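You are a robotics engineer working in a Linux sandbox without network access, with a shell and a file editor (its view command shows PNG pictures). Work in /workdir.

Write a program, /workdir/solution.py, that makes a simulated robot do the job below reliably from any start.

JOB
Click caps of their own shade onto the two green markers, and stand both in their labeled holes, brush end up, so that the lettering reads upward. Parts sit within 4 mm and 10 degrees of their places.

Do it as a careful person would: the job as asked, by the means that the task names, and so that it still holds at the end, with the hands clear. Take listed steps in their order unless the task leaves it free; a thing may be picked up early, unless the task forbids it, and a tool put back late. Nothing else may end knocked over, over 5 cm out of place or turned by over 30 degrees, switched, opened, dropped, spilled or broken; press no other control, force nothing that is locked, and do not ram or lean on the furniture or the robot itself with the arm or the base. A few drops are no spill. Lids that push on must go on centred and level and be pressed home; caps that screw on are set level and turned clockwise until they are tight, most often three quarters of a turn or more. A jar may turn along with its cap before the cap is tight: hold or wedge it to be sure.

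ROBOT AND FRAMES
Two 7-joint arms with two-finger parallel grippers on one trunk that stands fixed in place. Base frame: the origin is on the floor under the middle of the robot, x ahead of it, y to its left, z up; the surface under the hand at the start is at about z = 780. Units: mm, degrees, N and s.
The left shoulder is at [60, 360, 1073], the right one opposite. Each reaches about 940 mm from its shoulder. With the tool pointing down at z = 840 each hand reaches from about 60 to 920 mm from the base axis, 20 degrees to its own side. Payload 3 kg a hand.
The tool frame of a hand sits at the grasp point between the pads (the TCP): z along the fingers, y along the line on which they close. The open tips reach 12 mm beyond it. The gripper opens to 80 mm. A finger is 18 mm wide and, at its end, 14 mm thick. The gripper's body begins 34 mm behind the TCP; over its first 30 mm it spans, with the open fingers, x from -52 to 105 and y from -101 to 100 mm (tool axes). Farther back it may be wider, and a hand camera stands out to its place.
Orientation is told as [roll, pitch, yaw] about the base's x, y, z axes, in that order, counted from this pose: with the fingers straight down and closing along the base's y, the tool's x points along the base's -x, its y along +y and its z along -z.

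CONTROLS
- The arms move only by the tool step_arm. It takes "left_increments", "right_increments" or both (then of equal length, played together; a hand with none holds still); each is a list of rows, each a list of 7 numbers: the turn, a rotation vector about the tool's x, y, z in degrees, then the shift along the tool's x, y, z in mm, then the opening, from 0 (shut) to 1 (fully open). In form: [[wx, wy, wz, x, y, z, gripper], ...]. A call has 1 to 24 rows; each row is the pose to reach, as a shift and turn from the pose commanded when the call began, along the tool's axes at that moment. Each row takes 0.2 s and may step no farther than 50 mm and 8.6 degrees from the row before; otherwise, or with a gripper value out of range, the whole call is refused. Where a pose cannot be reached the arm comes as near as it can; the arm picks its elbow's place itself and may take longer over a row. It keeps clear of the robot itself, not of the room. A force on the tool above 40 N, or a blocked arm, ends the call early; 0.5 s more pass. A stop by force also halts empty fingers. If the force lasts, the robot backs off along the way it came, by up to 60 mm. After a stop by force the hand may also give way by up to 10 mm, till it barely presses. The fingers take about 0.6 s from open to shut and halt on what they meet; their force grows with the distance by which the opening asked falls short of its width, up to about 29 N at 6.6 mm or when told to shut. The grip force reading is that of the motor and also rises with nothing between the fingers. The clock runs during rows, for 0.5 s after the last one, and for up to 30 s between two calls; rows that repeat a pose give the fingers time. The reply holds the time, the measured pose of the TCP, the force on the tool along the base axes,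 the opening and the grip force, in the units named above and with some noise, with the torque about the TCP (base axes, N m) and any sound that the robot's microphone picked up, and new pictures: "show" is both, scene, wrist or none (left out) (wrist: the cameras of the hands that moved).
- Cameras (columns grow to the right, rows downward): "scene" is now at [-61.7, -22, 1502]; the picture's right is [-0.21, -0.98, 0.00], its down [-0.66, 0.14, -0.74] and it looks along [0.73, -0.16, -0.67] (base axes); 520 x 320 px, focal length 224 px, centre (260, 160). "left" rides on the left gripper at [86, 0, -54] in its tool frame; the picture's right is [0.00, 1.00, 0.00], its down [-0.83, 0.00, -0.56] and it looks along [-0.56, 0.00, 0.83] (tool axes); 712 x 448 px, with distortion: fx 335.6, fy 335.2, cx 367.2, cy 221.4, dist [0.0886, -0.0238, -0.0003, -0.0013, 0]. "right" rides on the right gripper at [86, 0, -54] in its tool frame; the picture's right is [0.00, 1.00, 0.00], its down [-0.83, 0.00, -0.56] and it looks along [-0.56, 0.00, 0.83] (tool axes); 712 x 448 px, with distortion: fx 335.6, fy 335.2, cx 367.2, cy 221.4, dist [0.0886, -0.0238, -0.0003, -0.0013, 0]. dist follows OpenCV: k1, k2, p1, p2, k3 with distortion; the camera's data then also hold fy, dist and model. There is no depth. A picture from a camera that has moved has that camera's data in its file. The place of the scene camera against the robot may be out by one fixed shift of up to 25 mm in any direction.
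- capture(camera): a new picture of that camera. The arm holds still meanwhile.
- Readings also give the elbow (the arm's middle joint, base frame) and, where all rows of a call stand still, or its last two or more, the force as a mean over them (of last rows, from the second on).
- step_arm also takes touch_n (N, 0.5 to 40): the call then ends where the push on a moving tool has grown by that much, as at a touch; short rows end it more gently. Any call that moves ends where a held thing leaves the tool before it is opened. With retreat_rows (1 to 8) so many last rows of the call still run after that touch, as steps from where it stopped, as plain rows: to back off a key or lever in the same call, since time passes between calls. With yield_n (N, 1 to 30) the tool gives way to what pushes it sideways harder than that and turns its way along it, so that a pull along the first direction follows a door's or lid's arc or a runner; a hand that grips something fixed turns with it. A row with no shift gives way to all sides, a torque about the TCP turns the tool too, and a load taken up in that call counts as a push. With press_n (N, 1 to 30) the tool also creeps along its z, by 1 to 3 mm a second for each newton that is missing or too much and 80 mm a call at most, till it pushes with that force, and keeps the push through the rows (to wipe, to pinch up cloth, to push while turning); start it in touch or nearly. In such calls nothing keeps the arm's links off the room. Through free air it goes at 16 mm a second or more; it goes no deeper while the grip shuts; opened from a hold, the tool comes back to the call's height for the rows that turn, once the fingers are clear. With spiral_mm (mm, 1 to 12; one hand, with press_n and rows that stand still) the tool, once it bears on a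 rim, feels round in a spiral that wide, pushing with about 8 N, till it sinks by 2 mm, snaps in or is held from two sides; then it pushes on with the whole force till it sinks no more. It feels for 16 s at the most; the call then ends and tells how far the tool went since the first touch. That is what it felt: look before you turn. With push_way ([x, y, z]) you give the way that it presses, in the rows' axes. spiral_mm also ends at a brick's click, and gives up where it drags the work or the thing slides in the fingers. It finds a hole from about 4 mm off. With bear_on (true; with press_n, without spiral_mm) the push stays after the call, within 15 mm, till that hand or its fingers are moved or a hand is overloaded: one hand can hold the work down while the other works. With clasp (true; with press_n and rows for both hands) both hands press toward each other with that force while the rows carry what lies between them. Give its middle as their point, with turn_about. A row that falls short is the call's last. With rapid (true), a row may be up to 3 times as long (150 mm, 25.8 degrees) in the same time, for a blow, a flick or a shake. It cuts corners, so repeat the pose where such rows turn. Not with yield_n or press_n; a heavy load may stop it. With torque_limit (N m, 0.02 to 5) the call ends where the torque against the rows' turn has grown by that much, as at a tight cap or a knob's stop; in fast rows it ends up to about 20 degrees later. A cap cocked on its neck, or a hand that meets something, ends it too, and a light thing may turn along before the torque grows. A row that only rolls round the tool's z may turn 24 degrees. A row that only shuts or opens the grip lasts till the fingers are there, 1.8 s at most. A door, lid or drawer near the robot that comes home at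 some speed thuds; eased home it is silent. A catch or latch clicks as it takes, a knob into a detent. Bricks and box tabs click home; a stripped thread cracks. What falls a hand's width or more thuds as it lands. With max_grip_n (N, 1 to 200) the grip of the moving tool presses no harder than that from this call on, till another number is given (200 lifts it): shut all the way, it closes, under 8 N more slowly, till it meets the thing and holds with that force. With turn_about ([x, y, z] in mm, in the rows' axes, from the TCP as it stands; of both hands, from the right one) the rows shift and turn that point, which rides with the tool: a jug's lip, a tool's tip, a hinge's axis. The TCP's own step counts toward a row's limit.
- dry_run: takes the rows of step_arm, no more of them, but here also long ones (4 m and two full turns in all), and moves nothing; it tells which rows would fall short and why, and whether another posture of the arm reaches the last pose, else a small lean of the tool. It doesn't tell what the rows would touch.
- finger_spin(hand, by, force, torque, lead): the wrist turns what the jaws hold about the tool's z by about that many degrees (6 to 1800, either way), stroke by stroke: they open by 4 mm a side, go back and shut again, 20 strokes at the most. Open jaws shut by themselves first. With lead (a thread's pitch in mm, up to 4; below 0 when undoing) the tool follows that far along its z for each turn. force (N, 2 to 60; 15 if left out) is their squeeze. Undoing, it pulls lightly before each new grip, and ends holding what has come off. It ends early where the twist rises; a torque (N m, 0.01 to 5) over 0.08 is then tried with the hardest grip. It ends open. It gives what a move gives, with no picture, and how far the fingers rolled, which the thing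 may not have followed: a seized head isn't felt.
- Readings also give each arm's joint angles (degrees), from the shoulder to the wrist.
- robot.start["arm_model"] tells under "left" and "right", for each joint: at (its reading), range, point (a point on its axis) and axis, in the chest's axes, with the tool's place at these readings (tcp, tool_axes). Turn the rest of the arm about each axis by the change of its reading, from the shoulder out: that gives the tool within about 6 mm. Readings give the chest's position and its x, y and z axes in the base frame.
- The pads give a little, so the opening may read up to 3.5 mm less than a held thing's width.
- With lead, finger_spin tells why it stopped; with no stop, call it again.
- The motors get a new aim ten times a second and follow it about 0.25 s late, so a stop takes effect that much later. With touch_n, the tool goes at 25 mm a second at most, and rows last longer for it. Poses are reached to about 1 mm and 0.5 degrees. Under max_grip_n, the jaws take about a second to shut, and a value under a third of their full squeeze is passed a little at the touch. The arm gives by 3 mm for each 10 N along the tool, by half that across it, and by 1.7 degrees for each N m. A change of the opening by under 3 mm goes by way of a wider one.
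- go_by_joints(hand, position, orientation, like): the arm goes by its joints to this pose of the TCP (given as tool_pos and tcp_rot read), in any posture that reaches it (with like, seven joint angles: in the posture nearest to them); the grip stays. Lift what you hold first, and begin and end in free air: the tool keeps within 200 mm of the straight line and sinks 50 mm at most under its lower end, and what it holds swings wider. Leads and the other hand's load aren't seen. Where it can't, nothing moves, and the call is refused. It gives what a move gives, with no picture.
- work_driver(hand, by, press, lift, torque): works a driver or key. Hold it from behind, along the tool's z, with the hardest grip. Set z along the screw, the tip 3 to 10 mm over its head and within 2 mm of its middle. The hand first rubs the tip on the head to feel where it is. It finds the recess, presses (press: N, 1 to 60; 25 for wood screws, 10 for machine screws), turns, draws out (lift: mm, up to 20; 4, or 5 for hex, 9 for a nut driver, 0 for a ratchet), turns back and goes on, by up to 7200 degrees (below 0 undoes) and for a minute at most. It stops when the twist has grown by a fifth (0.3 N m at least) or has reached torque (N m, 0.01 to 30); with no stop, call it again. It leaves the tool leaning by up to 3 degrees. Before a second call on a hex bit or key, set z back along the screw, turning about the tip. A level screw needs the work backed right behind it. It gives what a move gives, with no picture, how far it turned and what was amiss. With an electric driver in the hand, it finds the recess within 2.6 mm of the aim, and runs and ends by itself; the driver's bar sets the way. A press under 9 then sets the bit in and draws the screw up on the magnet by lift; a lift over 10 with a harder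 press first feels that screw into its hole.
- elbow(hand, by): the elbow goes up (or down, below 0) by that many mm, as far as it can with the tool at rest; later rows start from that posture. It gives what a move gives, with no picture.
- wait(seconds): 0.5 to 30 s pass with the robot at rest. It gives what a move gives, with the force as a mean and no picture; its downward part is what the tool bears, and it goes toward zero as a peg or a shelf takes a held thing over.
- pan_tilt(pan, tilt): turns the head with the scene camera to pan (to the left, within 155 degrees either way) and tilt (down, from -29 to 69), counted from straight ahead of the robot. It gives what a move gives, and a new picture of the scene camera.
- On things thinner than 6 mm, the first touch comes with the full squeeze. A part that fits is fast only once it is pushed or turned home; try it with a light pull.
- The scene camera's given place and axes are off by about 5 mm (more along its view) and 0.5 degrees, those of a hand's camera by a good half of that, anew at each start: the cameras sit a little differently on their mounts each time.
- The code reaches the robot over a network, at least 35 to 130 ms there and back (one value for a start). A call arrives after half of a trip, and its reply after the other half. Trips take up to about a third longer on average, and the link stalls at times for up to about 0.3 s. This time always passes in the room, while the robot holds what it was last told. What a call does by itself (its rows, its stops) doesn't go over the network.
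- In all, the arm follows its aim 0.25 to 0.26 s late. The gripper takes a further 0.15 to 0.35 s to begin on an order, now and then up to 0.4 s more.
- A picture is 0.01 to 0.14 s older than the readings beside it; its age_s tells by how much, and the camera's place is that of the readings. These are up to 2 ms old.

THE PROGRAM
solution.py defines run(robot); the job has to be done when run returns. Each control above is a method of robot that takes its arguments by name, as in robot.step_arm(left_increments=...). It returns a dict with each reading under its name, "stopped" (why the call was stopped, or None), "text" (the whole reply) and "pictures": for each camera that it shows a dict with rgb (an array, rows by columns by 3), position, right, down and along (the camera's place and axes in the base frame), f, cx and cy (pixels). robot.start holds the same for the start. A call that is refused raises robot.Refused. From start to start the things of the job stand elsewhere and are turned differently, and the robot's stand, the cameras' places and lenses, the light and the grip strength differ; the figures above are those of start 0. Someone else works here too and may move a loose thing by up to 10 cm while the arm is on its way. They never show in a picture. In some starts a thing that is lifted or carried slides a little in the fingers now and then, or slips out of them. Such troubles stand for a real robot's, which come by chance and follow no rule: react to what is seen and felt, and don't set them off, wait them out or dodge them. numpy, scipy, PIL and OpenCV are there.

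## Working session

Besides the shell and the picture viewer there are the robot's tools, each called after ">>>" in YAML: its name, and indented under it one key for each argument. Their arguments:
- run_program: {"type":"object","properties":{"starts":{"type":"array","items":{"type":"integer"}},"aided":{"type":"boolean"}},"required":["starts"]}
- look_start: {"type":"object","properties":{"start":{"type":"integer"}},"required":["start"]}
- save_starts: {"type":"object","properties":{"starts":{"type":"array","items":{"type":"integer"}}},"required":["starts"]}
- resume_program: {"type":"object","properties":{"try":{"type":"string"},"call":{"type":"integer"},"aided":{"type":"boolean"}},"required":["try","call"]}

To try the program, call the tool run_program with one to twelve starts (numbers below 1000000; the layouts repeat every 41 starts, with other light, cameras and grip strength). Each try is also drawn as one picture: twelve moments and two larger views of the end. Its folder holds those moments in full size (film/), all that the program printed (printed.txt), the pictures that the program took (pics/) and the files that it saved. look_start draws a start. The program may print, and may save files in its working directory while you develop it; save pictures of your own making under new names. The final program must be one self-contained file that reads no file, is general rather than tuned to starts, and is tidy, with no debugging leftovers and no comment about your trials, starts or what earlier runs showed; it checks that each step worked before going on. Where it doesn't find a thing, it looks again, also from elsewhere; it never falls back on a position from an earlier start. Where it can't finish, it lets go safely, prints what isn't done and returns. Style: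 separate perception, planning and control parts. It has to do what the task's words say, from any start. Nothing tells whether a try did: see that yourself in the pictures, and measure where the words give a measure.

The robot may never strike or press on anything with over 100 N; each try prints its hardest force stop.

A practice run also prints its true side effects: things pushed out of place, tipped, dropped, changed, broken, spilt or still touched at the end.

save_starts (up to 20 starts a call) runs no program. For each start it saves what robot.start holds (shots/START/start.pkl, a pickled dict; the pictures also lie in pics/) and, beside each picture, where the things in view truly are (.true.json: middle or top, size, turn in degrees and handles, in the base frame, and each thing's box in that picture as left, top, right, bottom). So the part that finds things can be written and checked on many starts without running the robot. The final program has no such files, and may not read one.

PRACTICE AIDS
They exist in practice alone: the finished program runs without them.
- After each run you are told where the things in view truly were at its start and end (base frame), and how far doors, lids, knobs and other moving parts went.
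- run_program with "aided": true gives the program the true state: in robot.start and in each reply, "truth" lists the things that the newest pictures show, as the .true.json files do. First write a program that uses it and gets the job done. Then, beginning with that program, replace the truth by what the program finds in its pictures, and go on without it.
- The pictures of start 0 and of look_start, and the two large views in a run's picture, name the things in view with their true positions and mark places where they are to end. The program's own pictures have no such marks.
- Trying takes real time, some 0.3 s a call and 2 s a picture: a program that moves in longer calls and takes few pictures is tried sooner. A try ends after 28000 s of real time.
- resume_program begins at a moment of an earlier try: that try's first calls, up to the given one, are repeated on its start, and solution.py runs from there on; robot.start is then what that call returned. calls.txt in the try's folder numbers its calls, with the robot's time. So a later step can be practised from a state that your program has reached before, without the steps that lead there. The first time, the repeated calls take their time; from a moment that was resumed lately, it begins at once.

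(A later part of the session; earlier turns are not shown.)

```bash
cd /workdir && cat src/a_geometry.py src/b2_fit.py src/b4_world.py
```

```text
"""Cap the two green markers and stand them, brush end up, in their labeled holes.

One hand holds a marker while the other clicks on caps of its shade. Each capped marker is
laid on bare table; then they are taken up again near the brush end and lowered into the stand.
Units are mm, degrees and N. Poses are 4 x 4 matrices, in the base frame unless said otherwise.
"""
import copy
import itertools
import warnings
from dataclasses import dataclass, field
from functools import cached_property, lru_cache

import cv2
import numpy as np
from scipy.ndimage import gaussian_filter1d, map_coordinates
from scipy.spatial.distance import cdist
from scipy.spatial.transform import Rotation

HANDS = ("left", "right")
OTHER = {"left": "right", "right": "left"}
SIDE = {"left": 1, "right": -1}
UP = np.array([0.0, 0.0, 1.0])
TOOL_DOWN = np.diag([-1.0, 1.0, -1.0])
TABLE_Z = 780.0
WORK_RADIUS = 1050.0
FAR = 50.0  # clearances beyond this are all alike

# A part's x runs along it: toward a cap's mouth, toward a marker's brush end.
BARREL_HALF, BARREL_RADIUS = 44.0, 6.5
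CAP_HALF, CAP_RADIUS = 17.5, 6.75
NECK_END, NIB_END = 62.5, 70.5
CAPPED_HALF = BARREL_HALF + 2 * CAP_HALF
SHADES = ("dark", "light")
PALE = 0.48  # blue over green, midway between the two shades of cap

# The stand's origin is the middle of its top; x runs along the row of holes, y toward the labels.
STAND_HALF, STAND_HEIGHT = (40.0, 26.0), 46.0
HOLE_PITCH, HOLE_HALF, HOLE_DEPTH = 20.0, 10.0, 40.0


# ---------------------------------------------------------------- geometry

def unit(v):
    v = np.asarray(v, float)
    return v / np.linalg.norm(v, axis=-1, keepdims=True)


def pose(position=(0, 0, 0), rotation=np.eye(3)):
    T = np.eye(4)
    T[:3, :3], T[:3, 3] = rotation, position
    return T


def shift(x=0.0, y=0.0, z=0.0):
    return pose((x, y, z))


def turn(x=0.0, y=0.0, z=0.0):
    """Rotation given as a rotation vector in degrees."""
    return pose(rotation=cv2.Rodrigues(np.radians(np.array([x, y, z], float)))[0])


def frame(position, x, z):
    """Pose with the given x axis and its z axis as near to z as that allows."""
    x = unit(x)
    y = unit(np.cross(z, x))
    return pose(position, np.c_[x, y, np.cross(x, y)])


def inverse(T):
    return pose(-T[:3, :3].T @ T[:3, 3], T[:3, :3].T)


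def carry(T, points):
    return np.asarray(points, float) @ T[:3, :3].T + T[:3, 3]


def rotation_vector(R):
    return np.degrees(Rotation.from_matrix(R).as_rotvec())


def gap(A, B):
    """Distance and angle between two poses."""
    return (np.linalg.norm(A[:3, 3] - B[:3, 3]),
            np.linalg.norm(rotation_vector(A[:3, :3].T @ B[:3, :3])))


def between(A, B, share):
    """The pose that share of the way from A to B."""
    D = inverse(A) @ B
    return A @ shift(*share * D[:3, 3]) @ turn(*share * rotation_vector(D[:3, :3]))


def tool_pose(position, angles):
    return pose(position, Rotation.from_euler("xyz", angles, degrees=True).as_matrix() @ TOOL_DOWN)


def tool_angles(T):
    with warnings.catch_warnings():
        warnings.simplefilter("ignore")
        return Rotation.from_matrix(T[:3, :3] @ TOOL_DOWN).as_euler("xyz", degrees=True)

class Solid:
    """Boxes, each a low and a high corner, with points spread over them for measuring clearances."""

    def __init__(self, boxes):
        self.boxes = np.array(boxes, float)
        skins = []
        for low, high in self.boxes:
            step = 5 if min(high - low) < 19 else 12 if min(high - low) < 100 else 20
            grid = np.stack(np.meshgrid(*(np.linspace(a, b, 2 + int((b - a) / step)) for a, b in zip(low, high))), -1)
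            skins.append(grid[((grid == low) | (grid == high)).any(-1)])
        self.points = np.vstack(skins)

    def distance(self, T, points):
        """From the solid at pose T to the nearest of some points, FAR at most; below 0 for a point inside."""
        points = carry(inverse(T), points)
        rough = np.maximum(self.boxes[:, 0].min(0) - points, points - self.boxes[:, 1].max(0)).max(1)
        if rough.min() > FAR:
            return FAR
        points = points[rough <= FAR, None]
        outside = np.maximum(self.boxes[:, 0] - points, points - self.boxes[:, 1])
        distances = np.linalg.norm(np.maximum(outside, 0), axis=-1) + np.minimum(outside.max(-1), 0)
        return min(distances.min(), FAR)

    def hides(self, T, eye, points):
        """Whether the solid at pose T, taken 1 mm larger, comes between an eye and each of some points."""
        rays = np.moveaxis((points - eye) @ T[:3, :3] + 1e-9, -1, 0)[..., None]
        sides = np.moveaxis(self.boxes + [[-1], [1]] - carry(inverse(T), eye), 0, -1)
        low, high = ([bound / ray for bound, ray in zip(side, rays)] for side in sides)
        enter, leave = np.minimum(low, high).max(0), np.maximum(low, high).min(0)
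        return ((0 < enter) & (enter < np.minimum(leave, 1))).any(-1)


@lru_cache(None)
def hand_solid(opening):
    """Fingers, body, camera and wrist in the tool frame."""
    fingers = [((-half, min(a, b), z0), (half, max(a, b), z1)) for s in (-1, 1)
               for half, z0, z1, a, b in ((9, -6, 12, s * opening / 2, s * (opening / 2 + 15)),
                                          (11, -34, -6, s * (opening / 2 + 7), s * (opening / 2 + 27)))]
    return Solid(fingers + [((-33, -101, -100), (33, 101, -34)), ((-52, -35, -100), (-33, 35, -34)),
                            ((33, -18, -80), (105, 18, -34)), ((-52, -52, -250), (52, 52, -100))])


@lru_cache(None)
def part_solid(kind, capped):
    def rod(x0, x1, radius):
        return (min(x0, x1), -radius, -radius), (max(x0, x1), radius, radius)

    if kind == "stand":
        return Solid([((-STAND_HALF[0], -STAND_HALF[1], -STAND_HEIGHT), (*STAND_HALF, 0))])
    if kind == "cap":
        return Solid([rod(-CAP_HALF, CAP_HALF, CAP_RADIUS)])
    return Solid([rod(-BARREL_HALF, BARREL_HALF, BARREL_RADIUS)]
                 + [rod(end * BARREL_HALF, end * CAPPED_HALF, CAP_RADIUS) for end in capped]
                 + [rod(end * a, end * b, radius) for end in {-1, 1} - capped
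                    for a, b, radius in ((BARREL_HALF, 59, 4.9), (59, NIB_END, 2.5))])



# ---------------------------------------------------------------- perception: fitting outlines

def square(x, radius, chamfer):
    a, b = radius, radius - chamfer
    return [[x, y, z] for y, z in ((a, -b), (a, b), (b, a), (-b, a), (-a, b), (-a, -b), (-b, -a), (b, -a))]


def disc(x, radius):
    return [[x, radius * np.cos(t), radius * np.sin(t)] for t in np.arange(12) * np.pi / 6]


def cap_corners(mouth, way):
    """A cap with its mouth at x = mouth and its closed end further along way."""
    back = mouth + way * 2 * CAP_HALF
    return np.array(square(mouth, CAP_RADIUS, 2.4) + square(back - way * 1.2, CAP_RADIUS, 2.4)
                    + square(back, CAP_RADIUS - 1.0, 2.0))


def cap_shape():
    """A shape is a list of convex pieces, each a colour and its corners."""
    return [("green", cap_corners(CAP_HALF, -1))]


def marker_shape(capped):
    pieces = [("teal", np.array(square(-BARREL_HALF, BARREL_RADIUS, 1.5) + square(BARREL_HALF, BARREL_RADIUS, 1.5)))]
    for end in (1, -1):
        if end in capped:
            pieces.append(("green", cap_corners(end * BARREL_HALF, end)))
            continue
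        pieces.append(("teal", np.array(disc(end * BARREL_HALF, 4.9) + disc(end * 55.5, 4.9)
                                        + disc(end * 60.0, 3.2) + disc(end * NECK_END, 2.4))))
        pieces.append(("green", np.array(disc(end * NECK_END, 1.9) + disc(end * (NIB_END - 3), 1.2)
                                         + disc(end * NIB_END, 0.3))))
    return pieces


def stand_shape():
    """The two green labels on the stand's top."""
    return [("green", np.array([[s * HOLE_PITCH + x, y, 0] for x in (-15.3, 15.3) for y in (12.6, 23.4)]))
            for s in (-1, 1)]


def within(hull, pixels):
    sides = np.roll(hull, -1, 0) - hull
    offsets = pixels[:, None] - hull
    return np.all(sides[:, 0] * offsets[..., 1] - sides[:, 1] * offsets[..., 0] >= 0, axis=1)


def outline(shape, T, view):
    """Points on the visible outline of a shape (in its own frame), their pixels, normals and colours."""
    hulls, lines = [], []
    for k, (colour, corners) in enumerate(shape):
        pixels = view.project(carry(T, corners))
        order = cv2.convexHull(pixels.astype(np.float32), returnPoints=False)[:, 0]
        hulls.append(pixels[order])
        lines += [(k, corners[a], corners[b]) for a, b in zip(order, np.roll(order, -1))]
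    eye = carry(inverse(T), view.camera[:3, 3])
    for k, (colour, corners) in enumerate(shape):
        if k and colour == "green" and abs(corners[0, 0]) == BARREL_HALF:
            for a, b in zip(corners[:8], np.roll(corners[:8], -1, 0)):
                if unit((a + b) * [0, 1, 1]) @ unit(eye - a) > 0.3:
                    lines.append((-k, *((a, b) if a[0] < 0 else (b, a))))
    starts, ends = (np.array([line[i] for line in lines]) for i in (1, 2))
    counts = np.round(np.linalg.norm(ends - starts, axis=1) / 1.2).astype(int)
    line = np.repeat(np.arange(len(lines)), counts)
    share = np.concatenate([(np.arange(n) + 0.5) / max(n, 1) for n in counts])
    along = (ends - starts)[line]
    points = starts[line] + share[:, None] * along
    piece = np.array([k for k, _, _ in lines])[line]
    pixels = view.project(carry(T, points))
    tangents = view.project(carry(T, points + 0.1 * unit(along))) - pixels
    normals = unit(tangents[:, ::-1] * [1, -1] + 1e-9)
    keep = view.shows(carry(T, points))
    for k, hull in enumerate(hulls):
        keep &= (piece < 0) | (piece == k) | ~within(hull, pixels + normals)
    colours = np.array([colour for colour, _ in shape])[np.abs(piece)]
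    return points[keep], pixels[keep], normals[keep], colours[keep]


def outline_score(shape, T, views):
    """From -1 to 1: how well the shape's colours fill its outline and end there."""
    scores = []
    for view in views:
        _, pixels, normals, colours = outline(shape, T, view)
        for colour, image in view.likeness.items():
            on = colours == colour
            step = max(1.5, {"green": 1.1, "teal": 2.2}[colour] * view.scale(T[:3, 3])) * normals
            scores += list(sample(image, (pixels - step)[on]) - sample(image, (pixels + step)[on]))
    return np.sum(scores) / max(len(scores), 40)


def fit_shape(shape, place, sigma, views, reaches=(5, 3, 2, 1, 1), params=None):
    """Moves a shape, whose pose is place(params), until its outline lies on the edges seen.

    Each round seeks the edges within one of the reaches (mm). Returns the params and their score.
    """
    params = np.zeros(len(sigma)) if params is None else np.array(params, float)
    for reach in reaches:
        T, terms = place(params), []
        for view in views:
            points, pixels, normals, colours = outline(shape, T, view)
            span = max(reach * view.scale(T[:3, 3]), 1.5)
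            for colour in set(colours):
                on = colours == colour
                exact = reach < 1
                offset, height = find_edges((view.chroma if exact else view.likeness)[colour],
                                            pixels[on], normals[on], span)
                weight = np.minimum(height / (3.0 if exact else 0.1), 1) ** 2
                terms.append((view, points[on], pixels[on] + offset[:, None] * normals[on], normals[on], weight))
        if not terms:
            break

        def residual(p):
            T = place(p)
            return np.concatenate([((view.project(carry(T, points)) - found) * normals).sum(1)
                                   for view, points, found, normals, _ in terms])

        for _ in range(2):
            params = robust_step(residual, params, sigma, np.concatenate([t[4] for t in terms]), max(span / 2, 0.8))
    return params, outline_score(shape, place(params), views)


# ---------------------------------------------------------------- perception: the state of the table


class World:
    """The stand, the green markers and the loose caps, as far as they are known."""

    def __init__(self):
        self.parts = []
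        self.hints = []  # places where something was lost from sight
        self.front = None  # a place on the table before the stand, as that was first seen

    def of(self, kind, shade=None):
        return [part for part in self.parts if part.kind == kind and shade in (None, part.shade)]

    @property
    def resting(self):
        return [part for part in self.parts if part.grip is None]

    @property
    def stand(self):
        return next(iter(self.of("stand")), None)

    def missing(self):
        """What the job still needs and has not been found."""
        lacking = [] if self.stand else ["the stand"]
        for shade in SHADES:
            markers = self.of("marker", shade)
            if len(markers) != 1:
                lacking.append(f"the {shade} green marker")
            elif len(self.of("cap", shade)) < len(markers[0].open_ends):
                lacking.append(f"a {shade} green cap")
        return lacking

    def forget(self, part):
        self.parts.remove(part)
        self.hints.append(part.position.copy())

    def absorb(self, view):
        """Takes in what a view shows; returns the parts that were seen in it."""
        view = view.behind(part for part in self.parts if part.stood)
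        seen = [self.merge(part, view) for part in find_stand(view)]
        if self.stand and not seen and self.is_gone(self.stand, view):
            self.forget(self.stand)
        view = view.behind(self.of("stand"))
        seen += [self.merge(part, view) for part in find_markers(view)]
        seen += [self.merge(cap, view) for cap in find_caps(view) if not self.is_explained(cap, seen, view)]
        for part in self.resting:
            if part not in seen + [self.stand] and not part.stood and self.is_gone(part, view, seen):
                self.forget(part)
        self.settle_shades()
        if self.stand and self.front is None:
            self.front = self.stand.position * [1, 1, 0] + [-140, 0, TABLE_Z]
        return seen

    @staticmethod
    def is_explained(part, seen, view):
        """Whether other parts take up a part's place in the picture."""
        return overlap(view, part.pieces, [piece for other in seen for piece in other.pieces]) > 0.6

    def is_gone(self, part, view, seen=()):
        """Whether a view shows a part's place well, and the part isn't there."""
        return (in_sight(part, view) == 1 and view.scale(part.position) > SHARP
                and (self.is_explained(part, seen, view) or fit_resting(copy.copy(part), view, (4, 2)).score < 0.2))

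    def merge(self, new, view):
        """Adds a newly seen part, or brings the known part at its place up to date."""
        old = next((old for old in self.resting if old.kind == new.kind and not old.stood
                    and (new.kind == "stand" or overlap(view, new.pieces, old.pieces) > 0.3)), None)
        if old is None:
            self.parts.append(new)
            return new
        if new.sharpness * new.score > 0.8 * old.sharpness * old.score or gap(old.pose, new.pose)[0] > 12:
            if new.kind != "stand" and new.pose[:3, 0] @ old.pose[:3, 0] < 0:
                new.flip()
            old.lean *= new.pose[:3, 0] @ old.pose[:3, 0] > 0.9
            old.pose, old.capped, old.score, old.sharpness = new.pose, new.capped, new.score, new.sharpness
            old.shade = new.shade or old.shade
        return old

    def settle_shades(self):
        """A marker without caps has the shade that the other marker has not."""
        markers = self.of("marker")
        if len(markers) == 2:
            for marker, other in itertools.permutations(markers):
                if other.capped and not marker.capped:
                    marker.shade = SHADES[1 - SHADES.index(other.shade)]

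    def hole(self, shade):
        """The pose of the mouth of the hole that is labeled with a shade."""
        return self.stand.pose @ shift(HOLE_PITCH if shade == self.stand.shade else -HOLE_PITCH)
```

```bash
cd /workdir && cat src/b3_detect.py; cat dev/hook.py dev/e8.py dev/ed.py lg.sh
```

```text
# ---------------------------------------------------------------- perception: finding the parts

SHARP = 0.95  # pixels per mm that it takes to tell markers and caps from other things


@dataclass(eq=False)
class Part:
    """A cap, a marker or the stand, as last seen or felt."""
    kind: str
    pose: np.ndarray
    capped: set = field(default_factory=set)  # a marker's ends (1, -1) that wear a cap
    score: float = 0.0  # how well its outline fitted
    sharpness: float = 0.0  # pixels per mm of the view that it is known from
    shade: str = ""  # of the stand: the shade of the hole at +x
    lean: float = 0.0  # evidence that +x is the mouth or the brush end
    grip: np.ndarray = None  # its pose in the tool frame while it is held
    stood: bool = False

    @property
    def shape(self):
        if self.kind == "marker":
            return marker_shape(self.capped)
        return cap_shape() if self.kind == "cap" else stand_shape()

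    @property
    def solid(self):
        return part_solid(self.kind, frozenset(self.capped))

    @property
    def pieces(self):
        return [carry(self.pose, corners) for _, corners in self.shape]

    @property
    def position(self):
        return self.pose[:3, 3]

    @property
    def upright(self):
        return abs(self.pose[2, 0]) > 0.8

    @property
    def open_ends(self):
        return sorted({-1, 1} - self.capped)

    def flip(self):
        self.pose = self.pose @ turn(z=180)
        self.capped = {-end for end in self.capped}
        self.lean = -self.lean


def blobs(view, colour, z):
    """Middle, direction, length and width on the plane at height z of each patch of a colour."""
    mask = (view.likeness[colour] > 0.5).astype(np.uint8)
    mask = cv2.morphologyEx(mask, cv2.MORPH_CLOSE, np.ones((3, 3), np.uint8))
    for contour in cv2.findContours(mask, cv2.RETR_EXTERNAL, cv2.CHAIN_APPROX_NONE)[0]:
        if len(contour) >= 12:
            points = view.on_plane(contour[:, 0], z)[:, :2].astype(np.float32)
            middle, (a, b), angle = cv2.minAreaRect(points)
            if np.hypot(*middle) < WORK_RADIUS and view.scale(np.r_[middle, z]) > 0.8 * SHARP:
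                yield np.r_[middle, z], angle + (90 if b > a else 0), max(a, b), min(a, b)


def fit_resting(part, view, reaches=(5, 3, 2, 1), shape=None):
    """Refines the place and heading of a part that rests on something."""
    start = part.pose

    def place(p):
        return shift(*(start[:3, 3] + [p[0], p[1], 0])) @ turn(z=p[2]) @ pose(rotation=start[:3, :3])

    params, part.score = fit_shape(shape or part.shape, place, (20, 20, 20), [view], reaches)
    part.pose = place(params)
    part.sharpness = view.scale(part.position)
    return part


def fit_held(part, views):
    """A held part's pose in the fingers, where it can slide and tilt but hardly turn aside, and its score.

    The views are told in the tool frame of the holding hand.
    """
    def place(p):
        return shift(*p[:3]) @ turn(y=p[3]) @ turn(z=p[4]) @ part.grip

    fits = [fit_shape(part.shape, place, (8, 0.4, 3, 8, 0.7), views, (6, 4, 2, 1, 0.8, 0.8), (0, 0, 0, tilt, 0))
            for tilt in (0, -12, 12)]
    params, score = max(fits, key=lambda fit: fit[1])
    return place(params), score


def in_sight(part, view):
    """The share of a part that is in the picture and not hidden."""
    return np.mean(view.shows(np.vstack(part.pieces)))


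def colours_at(view, T, points):
    pixels = view.project(carry(T, points))
    return np.stack([sample(view.rgb[..., c], pixels) for c in range(3)], -1)


def paleness(view, pieces):
    """Blue over green on caps, leaving out glare: higher for the light shade."""
    mask = cv2.erode(view.cover(pieces), np.ones((3, 3), np.uint8))
    rgb = view.rgb[(mask > 0) & (view.likeness["green"] > 0.5)]
    if len(rgb) < 3:
        return PALE
    rgb = rgb[rgb[:, 1] >= np.percentile(rgb[:, 1], 30)]
    return np.percentile(rgb[:, 2] / rgb[:, 1], 30)


def shade_of(view, pieces):
    return SHADES[int(paleness(view, pieces) > PALE)]


def table_picture(view, image, z, middle, half, step):
    """A picture resampled on the level plane at height z, rows along x; also what is seen, and where."""
    x, y = np.meshgrid(*(np.arange(m - half, m + half, step) for m in middle[:2]), indexing="ij")
    points = np.stack([x, y, np.full_like(x, z)], -1)
    pixels = view.project(points).astype(np.float32)
    return cv2.remap(image, pixels[..., 0], pixels[..., 1], cv2.INTER_LINEAR), view.shows(points), points


def contrast(image, inner, outer):
    """At each pixel, the mean under one mask less the mean under another."""
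    return cv2.filter2D(image, -1, np.float32(inner / inner.sum() - outer / outer.sum()))


def scan_plane(view, images, z, angles, match):
    """Slides and turns a pattern over the plane at height z; yields its best scores and poses, best first.

    match gets the resampled images and the pattern's own x and y, and gives a score for each place.
    """
    middle = view.on_plane([view.matrix[:2, 2]], z)[0]
    maps, seen, points = zip(*(table_picture(view, image, z, middle, 340, 2.0) for image in images))
    grid = np.stack(np.meshgrid(*[np.arange(-46, 47, 2.0)] * 2, indexing="ij"), -1)
    scores = np.array([match(*maps, *np.moveaxis(grid @ turn(z=angle)[:2, :2], -1, 0)) for angle in angles])
    best, points = scores.max(0) * seen[0] * (np.hypot(*points[0].T[:2]).T < WORK_RADIUS), points[0]
    while True:
        i, j = np.unravel_index(best.argmax(), best.shape)
        T = shift(*points[i, j]) @ turn(z=angles[scores[:, i, j].argmax()])
        yield best[i, j], T
        best[np.all(np.abs(carry(inverse(T), points.reshape(-1, 3))[:, :2]) < (90, 14), 1).reshape(best.shape)] = 0


def markers_along(view, T):
    """The markers, with or without caps, that best explain the colours along a line."""
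    x, y = np.meshgrid(np.arange(-115, 116.0), np.arange(-6, 6.1))
    pixels = view.project(carry(T, np.stack([x, y, 0 * x], -1)))
    teal, green = (2 * np.sort(sample(view.likeness[colour], pixels), axis=0)[-width:].mean(0) - 0.8
                   for colour, width in (("teal", 5), ("green", 10)))

    def agreement(offset, capped):
        at = x[0] - offset
        low, high = (BARREL_HALF if end in capped else NECK_END - 2 for end in (-1, 1))
        return (teal[(at > -low) & (at < high)].sum()
                + sum(green[np.abs(end * at - BARREL_HALF - CAP_HALF) < CAP_HALF].sum() for end in capped))

    guesses = [max((agreement(offset, capped), offset, capped) for offset in range(-35, 36))
               for capped in ((), (1,), (-1,), (1, -1))]
    return [Part("marker", T @ shift(offset), set(capped))
            for merit, offset, capped in guesses if merit > max(guesses)[0] - 20]


def overlap(view, pieces, others):
    """The share of some pieces that lies, in the picture, on others."""
    mask = view.cover(pieces) > 0
    return view.cover(others)[mask].sum() / max(mask.sum(), 1)


def distinct(view, parts):
    """Of parts that explain the same pixels, those that fit best."""
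    kept = []
    for part in sorted(parts, key=lambda p: -p.score):
        if all(overlap(view, part.pieces, other.pieces) < 0.3 for other in kept):
            kept.append(part)
    return kept


def find_markers(view):
    """Teal barrels with a green cap or a green nib at an end."""
    def bar(teal, x, y):
        flanks = [contrast(teal, (np.abs(x) < 44) & (np.abs(y) < 5), (np.abs(x) < 44) & (np.abs(y - side) < 3))
                  for side in (-14, 14)]
        return np.minimum(*flanks)

    fits, scan = [], scan_plane(view, [view.likeness["teal"]], TABLE_Z + BARREL_RADIUS + 1, range(0, 180, 9), bar)
    for match, T in itertools.islice(scan, 6):
        if match < 0.25:
            break
        barrel = fit_resting(Part("marker", T), view, (5, 3), marker_shape(())[:1])
        fits += [fit_resting(marker, view, (4, 3, 2, 1)) for marker in markers_along(view, barrel.pose)]
    found = []
    tips = [[[end * x, y, 0] for x in range(62, 72) for y in (-1, 0, 1)] for end in (1, -1)]
    for marker in distinct(view, fits):
        green = np.sort(sample(view.likeness["green"], view.project(carry(marker.pose, tips))), axis=1)[:, -4]
        if marker.score > 0.4 and green.max() > 0.4 and in_sight(marker, view) == 1 and marker.sharpness > SHARP:
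            if marker.capped:
                marker.shade = shade_of(view, [carry(marker.pose, cap_corners(end * BARREL_HALF, end))
                                               for end in marker.capped])
            found.append(marker)
    return found


def seems_loose(cap, view):
    """Whether all round a cap can be seen, and no barrel goes on from an end of it."""
    around = carry(cap.pose, cap_corners(CAP_HALF, -1) * [1.3, 1.6, 1.6])
    beyond = [view.project(carry(cap.pose, [[end * (CAP_HALF + x), y, 0] for x in range(3, 30, 3) for y in (-4, 0, 4)]))
              for end in (1, -1)]
    return view.shows(around).all() and max(sample(view.likeness["teal"], pixels).mean() for pixels in beyond) < 0.6


def find_caps(view):
    """Green things with the outline of a lying or standing cap."""
    fits = []
    for middle, angle, length, width in blobs(view, "green", TABLE_Z + CAP_RADIUS):
        if not (12 < length < 100 and 8 < width < 55):
            continue
        raised = view.on_plane(view.project(middle), TABLE_Z + CAP_HALF)[0]
        guesses = [shift(*middle) @ turn(z=angle + a) for a in (0, -25, 25, 90)]
        guesses += [shift(*raised) @ turn(z=a) @ turn(y=90) for a in (0, 30, 60)]
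        if length > 50:
            guesses += [shift(*(s * (length / 2 - 14) * turn(z=angle)[:3, 0])) @ T for T in guesses for s in (-1, 1)]
        fits += [fit_resting(Part("cap", T), view, (6, 3, 1.5, 1)) for T in guesses]
    found = [cap for cap in distinct(view, fits) if cap.score > 0.6 and cap.sharpness > SHARP and seems_loose(cap, view)]
    for cap in found:
        cap.shade = shade_of(view, cap.pieces)
    return found


def find_stand(view):
    """The stand, by its two dark holes beside two green labels."""
    def top(light, green, x, y):
        x = np.abs(np.abs(x) - HOLE_PITCH)
        face = (x < 19) & (np.abs(y) < 25)
        hole, label = (x < 7) & (np.abs(y) < 7), (x < 15) & (np.abs(y - 18) < 5)
        wood = face & ~label & ((x > 10) | (np.abs(y) > 10))
        return np.clip(contrast(light, wood, hole), 0, 1.5) * contrast(green, label, face & ~label)

    light = np.log(cv2.GaussianBlur(view.rgb[..., 0], (0, 0), 1) + 20)
    match, T = next(scan_plane(view, [light, view.likeness["green"]], TABLE_Z + STAND_HEIGHT, range(0, 360, 10), top))
    stand = fit_resting(Part("stand", T), view, (4, 2, 1, 0.8))
    if match < 0.15 or stand.score < 0.6 or in_sight(stand, view) < 1:
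        return []
    reds = [np.percentile(colours_at(view, stand.pose, [[s * HOLE_PITCH + x, y, 0] for x in range(-13, 14)
                                                        for y in (14, 18, 22)])[:, 0], 75) for s in (1, -1)]
    stand.shade = SHADES[int(reds[0] > reds[1])]
    return [stand]


def face_pictures(part, view, radius, x, y):
    """The brightness, on a grid, of each long face that is turned to the camera."""
    grid = np.stack([*np.meshgrid(x, y), np.zeros((len(y), len(x)))], -1)
    for roll in (0, 90, 180, 270):
        face = part.pose @ turn(x=roll) @ shift(z=radius)
        if face[:3, 2] @ unit(view.camera[:3, 3] - face[:3, 3]) > 0.45:
            yield np.log(colours_at(view, face, grid).mean(-1) + 10)


def read_grooves(cap, view):
    """Evidence that a cap's mouth is at +x: three grooves ring its closed half."""
    x, evidence = np.arange(-14, 14.1, 0.25), 0.0
    for face in face_pictures(cap, view, CAP_RADIUS, x, np.arange(-3, 3.1, 0.5)):
        ripple = face.mean(0) - gaussian_filter1d(face.mean(0), 5)
        closed, mouth = (abs(np.mean((ripple * np.exp(2j * np.pi * x / 3.5))[np.abs(x - middle) < 5.25]))
                         for middle in (-8, 8))
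        evidence += (closed - mouth) / (closed + mouth + 0.004)
    return evidence


def read_lettering(marker, view):
    """Evidence that a marker's lettering reads toward +x: the wave beside it has a crest in its middle."""
    step, evidence = 0.25, 0.0
    x, y = np.meshgrid(np.arange(-15, 15.1, step), np.arange(-3, 3.1, step))
    wave = np.exp(-0.5 * ((y - 2 * np.cos(2 * np.pi * x / 7.25)) / 0.8) ** 2) * (np.abs(x) < 12.7)
    for face in face_pictures(marker, view, BARREL_RADIUS, np.arange(-43, 43.1, step), np.arange(-4.5, 4.6, step)):
        face = np.float32(face - np.median(face, axis=1, keepdims=True))
        forward, backward = (cv2.matchTemplate(face, np.float32(w - w.mean(1, keepdims=True)), cv2.TM_CCOEFF_NORMED)
                             [:, np.r_[:18, -18:0]].max() for w in (wave, wave[::-1]))
        evidence += 3 * (forward - backward) * ramp(max(forward, backward), 0.4, 0.6)
    return evidence


def clutter_map(view, middle):
    """Points of the table round middle, and for each whether it is unseen or unlike bare table."""
    rgb, seen, points = table_picture(view, cv2.GaussianBlur(view.rgb, (0, 0), 2), TABLE_Z, middle, 300, 5.0)
    logs = np.log(rgb + 10)
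    looks = np.dstack([logs.mean(-1) / 0.9, (logs[..., 0] - logs[..., 1]) / 0.17, (logs[..., 1] - logs[..., 2]) / 0.2])
    usual = np.median(looks[seen & (np.linalg.norm(points - middle, axis=-1) < 200)], axis=0)
    return points.reshape(-1, 3), (~seen | (np.abs(looks - usual).max(-1) > 1)).ravel()


# ---- dev hooks
import pickle, time, traceback
_log = open("log.txt", "w"); _n = [0]; _t0 = time.time(); _job = [None]
np.set_printoptions(precision=1, suppress=True, linewidth=200)
def L(*a):
    print(f"[{_job[0].body.state['clock']:.0f}s #{_n[0]}]", *a, file=_log); _log.flush()
def D(p):
    if not isinstance(p, Part): return p if isinstance(p, (str, bool, int, float)) else type(p).__name__
    s = f"<{p.shade} {p.kind} {p.position} h{heading(p.pose[:3,0]):.0f} up{p.pose[2,0]:.2f} c{sorted(p.capped)} s{p.score:.2f} l{p.lean:.2f}"
    if p.grip is not None: s += f" grip{p.grip[:3,3]} a{np.degrees(np.arctan2(p.grip[2,0],p.grip[0,0])):.1f} b{np.degrees(p.grip[1,0]):.1f}"
    return s + ">"
def _wrap(cls, name, after=None):
    f = getattr(cls, name)
    def g(self, *a, **k):
        if after is None: L(name, *[D(x) for x in a])
        try: r = f(self, *a, **k)
        except Setback as e:
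            if not getattr(e, "logged", 0): e.logged = 1; L("!! SETBACK in", name, e)
            raise
        if after: after(self, r, *a, **k)
        return r
    setattr(cls, name, g)
for _m in "pick lay_down click stand_up inspect_stand bring_near finish".split(): _wrap(Job, _m)
_wrap(Job, "survey", lambda *a: 0); _wrap(Job, "step", lambda *a: 0)
_wrap(Job, "inspect", lambda s, r, h, p: L("  inspected", D(p)))
_wrap(Job, "pick", lambda s, r, h, p, **k: L("  picked", D(p), s.body.width(h)))
_wrap(Job, "measure_loads", lambda s, r, *a: L("  measured", *[D(p) for p in s.body.load.values()]))
_wrap(World, "absorb", lambda s, r, v: L("  absorb", v.tag, *[D(p) for p in r], "missing", s.missing()))
MAX_SETBACKS = 5
_call = Body.call
def call(self, control, **k):
    _n[0] += 1
    try: r = _call(self, control, **k)
    except self.robot.Refused as e:
        _n[0] -= 0; L("   refused", control, e); raise
    finally:
        st = self.state
        extra = [l for l in st["text"].split("\n") if not l.startswith(("clock", "left_", "right_", "chest", "head ", "pictures", "stopped", "taken", "stops so far", "left joints", "right joints"))]
        h = k.get("hand") or k.get("camera") or ("left" if "left_increments" in k else "right")
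        if st["stopped"] or extra or "touch_n" in k: L("    ", control, h, st[h + "_tool_pos"], "F", st[h + "_contact_force"], "w", st[h + "_grip_width"], st["stopped"], extra)
    if control == "go_by_joints":
        d = np.abs(self.joints(h) - k["like"]).max()
        if d > 20: L("     posture differs", h, self.joints(h), np.array(k["like"]))
    return r
Body.call = call
_view = Body.view
def view(self, hand, picture):
    v = _view(self, hand, picture)
    import inspect as _i
    who = [f.function for f in _i.stack()[1:5] if f.function not in ("g", "look", "look_at", "<listcomp>")][0]
    v.tag = f"v{_n[0]:03d}_{hand}_{who}"
    pic = {k: x for k, x in picture.items() if k != "rgb"}; pic["png"] = cv2.imencode(".png", np.asarray(picture["rgb"], np.uint8))[1]
    pickle.dump(dict(pic=pic, camera=v.camera, gain=self.gain[hand], tools={h: self.tool(h) for h in HANDS}, widths={h: self.width(h) for h in HANDS},
                     truth=self.state.get("truth"), parts=[dict(vars(p), holder=_job[0].holder(p)) for p in self.world.parts]), open(v.tag + ".pkl", "wb"))
    return v
Body.view = view
_fh = fit_held
def fit_held(part, views):
    g, s = _fh(part, views); q = copy.copy(part); q.grip = g; q.score = s; L("   fit_held", D(part), "->", D(q)); return g, s
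def run(robot):
    _job[0] = Job(robot)
    try: _job[0].run()
    except Exception: L(traceback.format_exc()); raise
    finally: L("END real", round(time.time() - _t0), "cpu", round(time.process_time()), "undone", _job[0].undone())
_slide = Body.slide
VERBOSE = [False]
def slide(self, hand, goal, step=30.0, **o):
    r = _slide(self, hand, goal, step, **o); T = self.tool(hand)
    if VERBOSE[0] or o: L("      slide", hand, "err", (T - goal)[:3, 3], rotation_vector(T[:3, :3] @ goal[:3, :3].T), "other", self.tool(OTHER[hand])[:3, 3], self.force(OTHER[hand]))
    return r
Body.slide = slide


import os, re
def run(robot):
    job = _job[0] = Job(robot); b = job.body; w = job.world
    n = int(re.search(r"start(\d+)", os.getcwd()).group(1)) // 41 if "start" in os.getcwd() else -1
    print("variation", n, os.getcwd())
    T = {}
    def note():
        t = b.state["truth"]; T.update({x["name"]: x for x in (t["things"] if isinstance(t, dict) else t)})
    note()
    for view in [b.calibrate(h) for h in HANDS]: w.absorb(view)
    job.survey()
    m = w.of("marker", "light")[0]
    job.pick("right", m)
    order = ["fine", "brush"] if n % 2 == 0 else ["brush", "fine"]
    for name, end in zip(order, (-1, 1)):
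        cap = min(w.of("cap", "light"), key=lambda c: np.linalg.norm(c.position - T[f"light green {name} tip cap"]["centre"]))
        job.pick("left", cap)
        Part.open_ends = property(lambda s, e=end: [e])
        job.click("right")
        b.call("wait", seconds=2); b.call("capture", camera="scene"); t = b.state["truth"]; t = {x["name"]: np.array(x["centre"]) for x in (t["things"] if isinstance(t, dict) else t)}
        print(name, end, {k[12:]: round(float(np.linalg.norm(v - m.position)), 1) for k, v in t.items() if k.startswith("light green")})
def sub(f,a,b):
    f='src/'+[x for x in __import__('os').listdir('src') if x.startswith(f)][0]
    s=open(f).read(); assert s.count(a)==1,(f,a,s.count(a)); open(f,'w').write(s.replace(a,b))
def cut(f,a,b,new):
    f='src/'+[x for x in __import__('os').listdir('src') if x.startswith(f)][0]
    s=open(f).read(); assert s.count(a)==1,(f,a,s.count(a)); i=s.index(a); j=s.index(b,i) if b else len(s); open(f,'w').write(s[:i]+new+s[j:])
#!/bin/bash
# lg.sh run from to [pattern to drop]
awk -v a=$2 -v b=$3 '{match($0,/#[0-9]+/); n=substr($0,RSTART+1,RLENGTH-1)+0; if(n>=a&&n<=b) print}' runs/$1/log.txt | grep -v "${4:-absorb}" | sed -e 's/stopped in row \([0-9]*\) ([a-z]* hand): the force on the tool changed by as much as was asked; the commanded pose now lies on the row.s line, as far along as the tool got/TOUCH/' -e 's/  */ /g' -e 's/ up-\?0.00//g' -e 's/ None \[\]//' -e 's/fit_held <[^>]*grip\([^>]*\)> -> <\([a-z]* [a-z]*\)[^>]* \(s[-0-9.]*\) l[^>]*grip/fit_held \2 \1 -> \3 /' | cut -c1-260
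```

```bash
cd /workdir && cat src/b1_camera.py src/c1_arm.py; ./lg.sh 015_start1 85 135; sed -n 100,135p runs/015_start1/calls.txt | cut -c1-150
```

```text
# ---------------------------------------------------------------- perception: cameras


class View:
    """One picture, with its camera's pose and the colour maps that the parts show up in."""

    def __init__(self, picture, camera, gain=(1, 1, 1)):
        self.rgb = np.asarray(picture["rgb"], np.float32) * np.asarray(gain, np.float32)
        self.camera = camera
        self.screens = []  # solids in the way, each with its pose
        self.f = picture["f"]
        self.matrix = np.array([[self.f, 0, picture["cx"]],
                                [0, picture.get("fy", self.f), picture["cy"]], [0, 0, 1]], float)
        self.dist = np.array(picture.get("dist", np.zeros(5)), float)

    def project(self, points):
        q = (np.asarray(points, float) - self.camera[:3, 3]) @ self.camera[:3, :3]
        depth = np.maximum(q[..., 2], 1.0)
        x, y = q[..., 0] / depth, q[..., 1] / depth
        k1, k2, p1, p2, k3 = self.dist
        r = np.minimum(x * x + y * y, 2.0)
        radial = 1 + r * (k1 + r * (k2 + r * k3))
        u = x * radial + 2 * p1 * x * y + p2 * (r + 2 * x * x)
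        v = y * radial + 2 * p2 * x * y + p1 * (r + 2 * y * y)
        return np.stack([u, v], -1) * self.matrix[[0, 1], [0, 1]] + self.matrix[:2, 2]

    def on_plane(self, pixels, z):
        flat = cv2.undistortPoints(np.asarray(pixels, float).reshape(-1, 1, 2), self.matrix, self.dist)
        rays = np.c_[flat.reshape(-1, 2), np.ones(len(flat))] @ self.camera[:3, :3].T
        eye = self.camera[:3, 3]
        return eye + rays * ((z - eye[2]) / np.minimum(rays[:, 2], -1e-3))[:, None]

    def scale(self, point):
        """Pixels per mm at a point."""
        return self.f / max((point - self.camera[:3, 3]) @ self.camera[:3, 2], 20.0)

    @cached_property
    def chroma(self):
        """Linear measures of greenness (caps, nibs) and blueness (barrels), for exact edges."""
        r, g, b = self.rgb.transpose(2, 0, 1)
        return {"green": g - (r + b) / 2, "teal": (g + b) / 2 - r}

    @cached_property
    def likeness(self):
        """From 0 to 1, how much each pixel looks like a cap or nib, and like a barrel."""
        r, g, b = cv2.GaussianBlur(self.rgb, (0, 0), 0.6).transpose(2, 0, 1)
        cool = (g + b) / 2
        return {"green": ramp((g - (r + b) / 2) / (g + 15), 0.08, 0.2) * ramp((g - r) / (g + 15), -0.02, 0.05)
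                * ramp((r - b) / (g + 15), -0.08, 0.02),
                "teal": ramp(cool, 190, 150) * np.minimum(ramp((b - r) / (cool + 15), 0.04, 0.14),
                                                          ramp((g - r) / (cool + 15), 0.02, 0.12))}

    def cover(self, pieces):
        """The pixels that convex pieces cover, each given by its corners."""
        mask = np.zeros(self.rgb.shape[:2], np.uint8)
        for corners in pieces:
            if (corners.mean(0) - self.camera[:3, 3]) @ self.camera[:3, 2] > 20:
                cv2.fillConvexPoly(mask, cv2.convexHull(np.round(self.project(corners)).astype(np.int32)), 1)
        return mask

    def behind(self, parts):
        """The same view, in which what lies behind these parts doesn't count."""
        view = copy.copy(self)
        view.screens = self.screens + [(part.solid, part.pose) for part in parts]
        return view

    def relative_to(self, T):
        """The same view, with all places told in the frame of a pose."""
        view = copy.copy(self)
        view.camera = inverse(T) @ self.camera
        view.screens = [(solid, inverse(T) @ where) for solid, where in self.screens]
        return view

    def shows(self, points):
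        """Whether each point is in the picture, with nothing known in the way."""
        points, pixels = np.asarray(points, float), self.project(points)
        shown = np.all((pixels >= 4) & (pixels <= np.array(self.rgb.shape[1::-1]) - 5), axis=-1)
        for solid, T in self.screens:
            shown[shown] = ~solid.hides(T, self.camera[:3, 3], points[shown])
        return shown


def ramp(values, zero, one):
    return np.clip((values - zero) / (one - zero), 0, 1)


def sample(image, pixels):
    return map_coordinates(image, [pixels[..., 1], pixels[..., 0]], order=1, mode="nearest")


def find_edges(image, pixels, normals, reach):
    """Along each normal, the offset of the steepest fall within reach, and its height."""
    offsets = np.arange(-reach - 3, reach + 3.01, 0.5)
    profile = sample(image, pixels[:, None] + offsets[:, None] * normals[:, None])
    fall = -gaussian_filter1d(profile, 1.6, axis=1, order=1)
    near = np.exp(-0.5 * (offsets / (1.3 * reach)) ** 2) * (np.abs(offsets) <= reach)
    k = np.clip(np.argmax(fall * near, axis=1), 1, len(offsets) - 2)
    a, b, c = (fall[np.arange(len(k)), k + i] for i in (-1, 0, 1))
    peak = np.clip(0.5 * (a - c) / np.minimum(a - 2 * b + c, -1e-9), -1, 1)
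    return offsets[k] + 0.5 * peak, np.maximum(b, 0)


def robust_step(residual, params, sigma, weight, width):
    """One Gauss-Newton step with outliers damped; the params' prior is 0 +- sigma."""
    r = residual(params)
    J = np.stack([residual(params + 0.01 * e) - r for e in np.eye(len(params))], 1) / 0.01
    w = weight / (1 + (r / width) ** 2)
    prior = width ** 2 / np.asarray(sigma, float) ** 2
    return params - np.linalg.solve(J.T @ (J * w[:, None]) + np.diag(prior), J.T @ (w * r) + prior * params)


def pad_edges(opening):
    """Points on the edges of the dark finger pads (tool frame), with tangents and outward normals."""
    edges = []
    for s in (-1, 1):
        y = opening / 2
        edges += [([8.65, s * (y + 9.42 - 0.012 * z), z], [0, 0, 1], [0, s, 0]) for z in np.linspace(-3, 7, 10)]
        edges += [([x, s * (y + 8.05), -5.8], [1, 0, 0], [0, s, 0]) for x in np.linspace(-6, 6, 8)]
        edges += [([8.65, s * (y + d), 9.5], [0, 1, 0], [0, 0, 1]) for d in np.linspace(2.5, 7, 6)]
        edges += [([-8.0, s * (y + d), -5.8], [0, 1, 0], [-1, 0, 0]) for d in np.linspace(1.5, 6, 6)]
    return np.array(edges, float).transpose(1, 0, 2)


def calibrate(picture, tool, opening):
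    """A hand camera's true pose in the tool frame and its white balance, from the open fingers.

    Also returns the share of the pads' outline that was found.
    """
    given = inverse(tool) @ pose(picture["position"], np.c_[picture["right"], picture["down"], picture["along"]])
    given[:3, :3] = Rotation.from_matrix(given[:3, :3]).as_matrix()
    view = View(picture, given)
    grey = view.rgb.mean(2)
    points, tangents, outward = pad_edges(opening)

    def pixels(params, where=points):
        view.camera = given @ shift(*params[:3]) @ turn(z=params[3])
        return view.project(where)

    zero = np.zeros(4)
    normals = unit((pixels(zero, points + 0.1 * tangents) - pixels(zero))[:, ::-1] * [1, -1])
    normals *= np.sign(((pixels(zero, points + 0.1 * outward) - pixels(zero)) * normals).sum(1))[:, None]
    dark = -np.log(cv2.GaussianBlur(grey, (0, 0), 1.5) + 15)

    across = np.arange(-8, 8.1, 1.0)
    shifts = np.array(list(itertools.product(across, across, np.arange(-15, 15.1, 2.5))))
    at = pixels(zero, points - (shifts @ given[:3, :3].T)[:, None])
    contrast = np.clip(sample(dark, at - 3 * normals) - sample(dark, at + 3 * normals), -0.3, 0.7)
    params = np.r_[shifts[contrast.mean(1).argmax()], 0]
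    for reach in (5, 3, 2, 2):
        at = pixels(params)
        offset, height = find_edges(dark if reach > 2 else -grey, at, normals, reach)
        found = at + offset[:, None] * normals
        weight = np.minimum(height / np.median(height), 1)
        for _ in range(3):
            params = robust_step(lambda p: ((pixels(p) - found) * normals).sum(1), params,
                                 (5, 5, 10, 0.5), weight, reach / 4)
    share = np.mean(np.abs(((pixels(params) - found) * normals).sum(1)) < 1)
    flanks = [[x, s * (opening / 2 + 7.8 - 0.12 * z), z] for s in (-1, 1) for x in (-3, 0, 3) for z in (-11, -14, -17)]
    white = np.array([np.median(sample(view.rgb[..., c], view.project(flanks))) for c in range(3)])
    return view.camera, white.mean() / white, share


# ---------------------------------------------------------------- planning: the arms

LIMB_RADIUS = 75.0


class Arm:
    """Kinematics of one arm, worked out for many postures at once."""

    SEEDS = [(0, 10, 10, 120, roll, 70, twist) for roll in (0, 90) for twist in (-150, -45, 60)]
    STRAIGHT = 32.0  # the elbow's angle, short of which the arm loses its reach outward

    def __init__(self, start, hand):
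        model = start["arm_model"][hand]
        chest = pose(start["chest position"], np.array(start["chest axes"]).T)
        self.side = SIDE[hand]
        self.zero = np.array(model["at"])
        self.low, self.high = np.array(model["range"]).T
        self.low[3] = self.STRAIGHT
        self.points = carry(chest, model["point"])
        self.axes = unit(np.array(model["axis"]) @ chest[:3, :3].T)
        self.tool = chest @ pose(model["tcp"], np.array(model["tool_axes"]).T)

    def forward(self, joints):
        """The tool's pose, and each joint's axis and a point on it."""
        R, t = np.tile(np.eye(3), (len(joints), 1, 1)), np.zeros((len(joints), 3))
        axes, points = [], []
        for axis, point, angle in zip(self.axes, self.points, np.radians(joints - self.zero).T[..., None, None]):
            axes.append(R @ axis)
            points.append(R @ point + t)
            K = np.cross(np.eye(3), axis)
            R = R @ (np.eye(3) + np.sin(angle) * K + (1 - np.cos(angle)) * K @ K)
            t = points[-1] - R @ point
        T = np.tile(np.eye(4), (len(joints), 1, 1))
        T[:, :3, :3], T[:, :3, 3] = R, t
        return T @ self.tool, np.stack(axes, 1), np.stack(points, 1)

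    def limbs(self, joints):
        """For each posture, the centres of a chain of balls that covers the arm from the shoulder to the wrist."""
        points = self.forward(joints)[2]
        return np.concatenate([np.linspace(points[:, a], points[:, b], 8, axis=1) for a, b in ((1, 3), (3, 5))], 1)

    def solve(self, goals, joints, rounds):
        """Postures for goal poses, sought from the given ones, and their strain: infinite if out of reach."""
        middle, half = (self.high + self.low) / 2, (self.high - self.low) / 2
        for k in range(rounds):
            T, axes, points = self.forward(joints)
            error = np.c_[(goals - T)[:, :3, 3] / 300, np.cross(T[:, :3, :3], goals[:, :3, :3], axis=1).sum(2) / 2]
            J = np.concatenate([np.cross(axes, T[:, None, :3, 3] - points) / 300, axes], 2)
            ease = (-0.3 * ((joints - middle) / half) ** 3 * (k < rounds - 4))[:, None]
            push = np.linalg.solve(J.transpose(0, 2, 1) @ J + 1e-3 * np.eye(6), (error - (ease @ J)[:, 0])[..., None])
            step = ease[:, 0] + (J @ push)[..., 0]
            step *= 0.4 / np.maximum(np.abs(step).max(1, keepdims=True), 0.4)
            joints = np.clip(joints + np.degrees(step), self.low + 3, self.high - 3)
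        T, _, points = self.forward(joints)
        elbow, wrist = points[:, 3], points[:, 4]
        miss = np.abs((goals - T)[:, :3] * [100, 100, 100, 1]).max((1, 2))
        strain = (10 * (ramp(np.minimum(joints - self.low, self.high - joints), 30, 0) ** 2).sum(1)
                  + 10 * ramp(elbow[:, 2], TABLE_Z + 330, TABLE_Z + 200) + 10 * ramp(self.side * elbow[:, 1], 250, 100)
                  + 5 * ramp(wrist[:, 2], TABLE_Z + 160, TABLE_Z + 80))
        possible = (miss < 1.5) & (wrist[:, 2] > TABLE_Z + 80) & (elbow[:, 2] > TABLE_Z + 200)
        return joints, np.where(possible, strain, np.inf)

    def follow(self, paths, now):
        """For each path of tool poses, the best posture to begin it in and what it costs from the posture now."""
        seeds = np.vstack([now, self.SEEDS])
        goals = np.repeat(np.array(paths), len(seeds), axis=0)
        first, strain = self.solve(goals[:, 0], np.tile(seeds, (len(paths), 1)), 30)
        joints, live = first.copy(), np.isfinite(strain)
        for k in range(1, goals.shape[1]):
            if live.any():
                joints[live], more = self.solve(goals[live, k], joints[live], 10)
                strain[live] = np.maximum(strain[live], more)
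                live = np.isfinite(strain)
        cost = (strain + np.abs(first - now).sum(1) / 150).reshape(len(paths), -1)
        best = cost.argmin(1) + len(seeds) * np.arange(len(paths))
        return first[best], cost.min(1)

[179s #85] inspected <light cap [640.9 70.2 786.8] h-36 c[] s1.00 l0.83>
[197s #93] step_arm left [640.1, 70.0, 799.2] F [1.0, -0.5, -0.8] w 32.3
[197s #93] slide left err [-0.1 -0.3 -0.2] [0.1 0.1 0.2] other [ 470.7 -420. 1000.2] [ 0.7 -0.6 -0.1]
[200s #94] step_arm left [640.4, 71.1, 794.1] F [-0.6, -0.1, 0.3] w 32.3
[200s #94] slide left err [0.2 0.8 0.6] [0.1 0.1 0.2] other [ 470.6 -420. 1000.2] [0.8 0.3 0.3]
[203s #96] picked <light cap [641.7 70.9 861.5] h-36 c[] s0.97 l0.83 grip[0.3 0. 7.3] a-0.1 b0.0> 13.1
[203s #96] click right
[233s #113] fit_held light cap [0.3 0. 7.3] a-0.1 b0.0 -> s1.00 [-0.1 0. 6.6] a-0.2 b-0.1>
[233s #113] fit_held light marker [0.1 0. 9.5] a-0.1 b0.0 -> s0.64 [0.9 0. 6.9] a0.8 b0.2>
[233s #113] measured <light cap [450. 71. 962.3] h32 up1.00 c[] s0.97 l0.83 grip[-0.1 0. 6.6] a-0.2 b-0.1> <light marker [ 450.3 -2.7 1061.2] h79 up1.00 c[] s0.71 l0.64 grip[0.9 0. 6.9] a0.8 b0.2>
[240s #115] step_arm left [450.2, 2.9, 994.4] F [0.1, 0.1, -0.1] w 13.1
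[240s #115] slide left err [-0. -0.2 -0.3] [ 0. 0.1 -0.2] other [ 450.3 -9.6 1060.3] [-0.5 0.6 -0.9]
[244s #116] step_arm left [450.5, 3.6, 1000.6] F [1.5, 0.7, -6.6] w 13.1 None ['heard: snap']
[244s #116] slide left err [ 0.3 0.5 -1.1] [ 0.2 0.1 -0.1] other [ 450.5 -9.2 1062.8] [-1.1 -0.1 7.3]
[250s #119] pick left <light cap [750.6 173.9 786.8] h147 c[] s0.99 l0.00>
[259s #123] inspected <light cap [749.8 174.2 786.8] h-33 c[] s1.00 l0.76>
[277s #131] step_arm left [748.1, 174.6, 799.5] F [0.5, -0.3, 0.2] w 32.0
[277s #131] slide left err [-0.8 0.4 0. ] [ 0.3 0.1 -0.1] other [ 470.8 -420.1 1000.6] [ 1.1 -0.3 -1. ]
[279s #132] step_arm left [749.2, 174.3, 793.5] F [0.0, 0.2, 0.6] w 32.0
[279s #132] slide left err [0.3 0.1 0. ] [ 0.3 0.1 -0.1] other [ 470.8 -420.2 1000.6] [-0.2 -0.2 0.5]
[282s #134] picked <light cap [750.8 174.5 862.1] h-33 c[] s1.00 l0.76 grip[-0.1 0. 6.7] a-0.2 b0.0> 13.2
[282s #134] click right
100 214.8 s go_by_joints
101 218.5 s go_by_joints
102 220.1 s step_arm
103 220.2 s capture
104 221.8 s step_arm
105 223.4 s step_arm
106 223.5 s capture
107 225.2 s step_arm
108 227.2 s step_arm
109 227.3 s capture
110 229.3 s step_arm
111 231.3 s step_arm
112 231.4 s capture
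113 233.4 s step_arm
114 236.1 s step_arm
115 240.0 s step_arm
116 243.6 s step_arm
117 245.2 s step_arm
118 246.6 s step_arm
119 249.8 s go_by_joints
120 254.7 s go_by_joints
121 257.9 s go_by_joints
122 259.1 s step_arm
123 259.2 s capture
124 262.8 s step_arm
125 264.3 s go_by_joints
126 267.9 s go_by_joints
127 271.6 s go_by_joints
128 272.8 s step_arm
129 272.9 s capture
130 274.2 s step_arm
131 276.8 s step_arm
132 279.2 s step_arm
133 280.8 s step_arm
134 282.2 s step_arm
135 284.2 s step_arm
```

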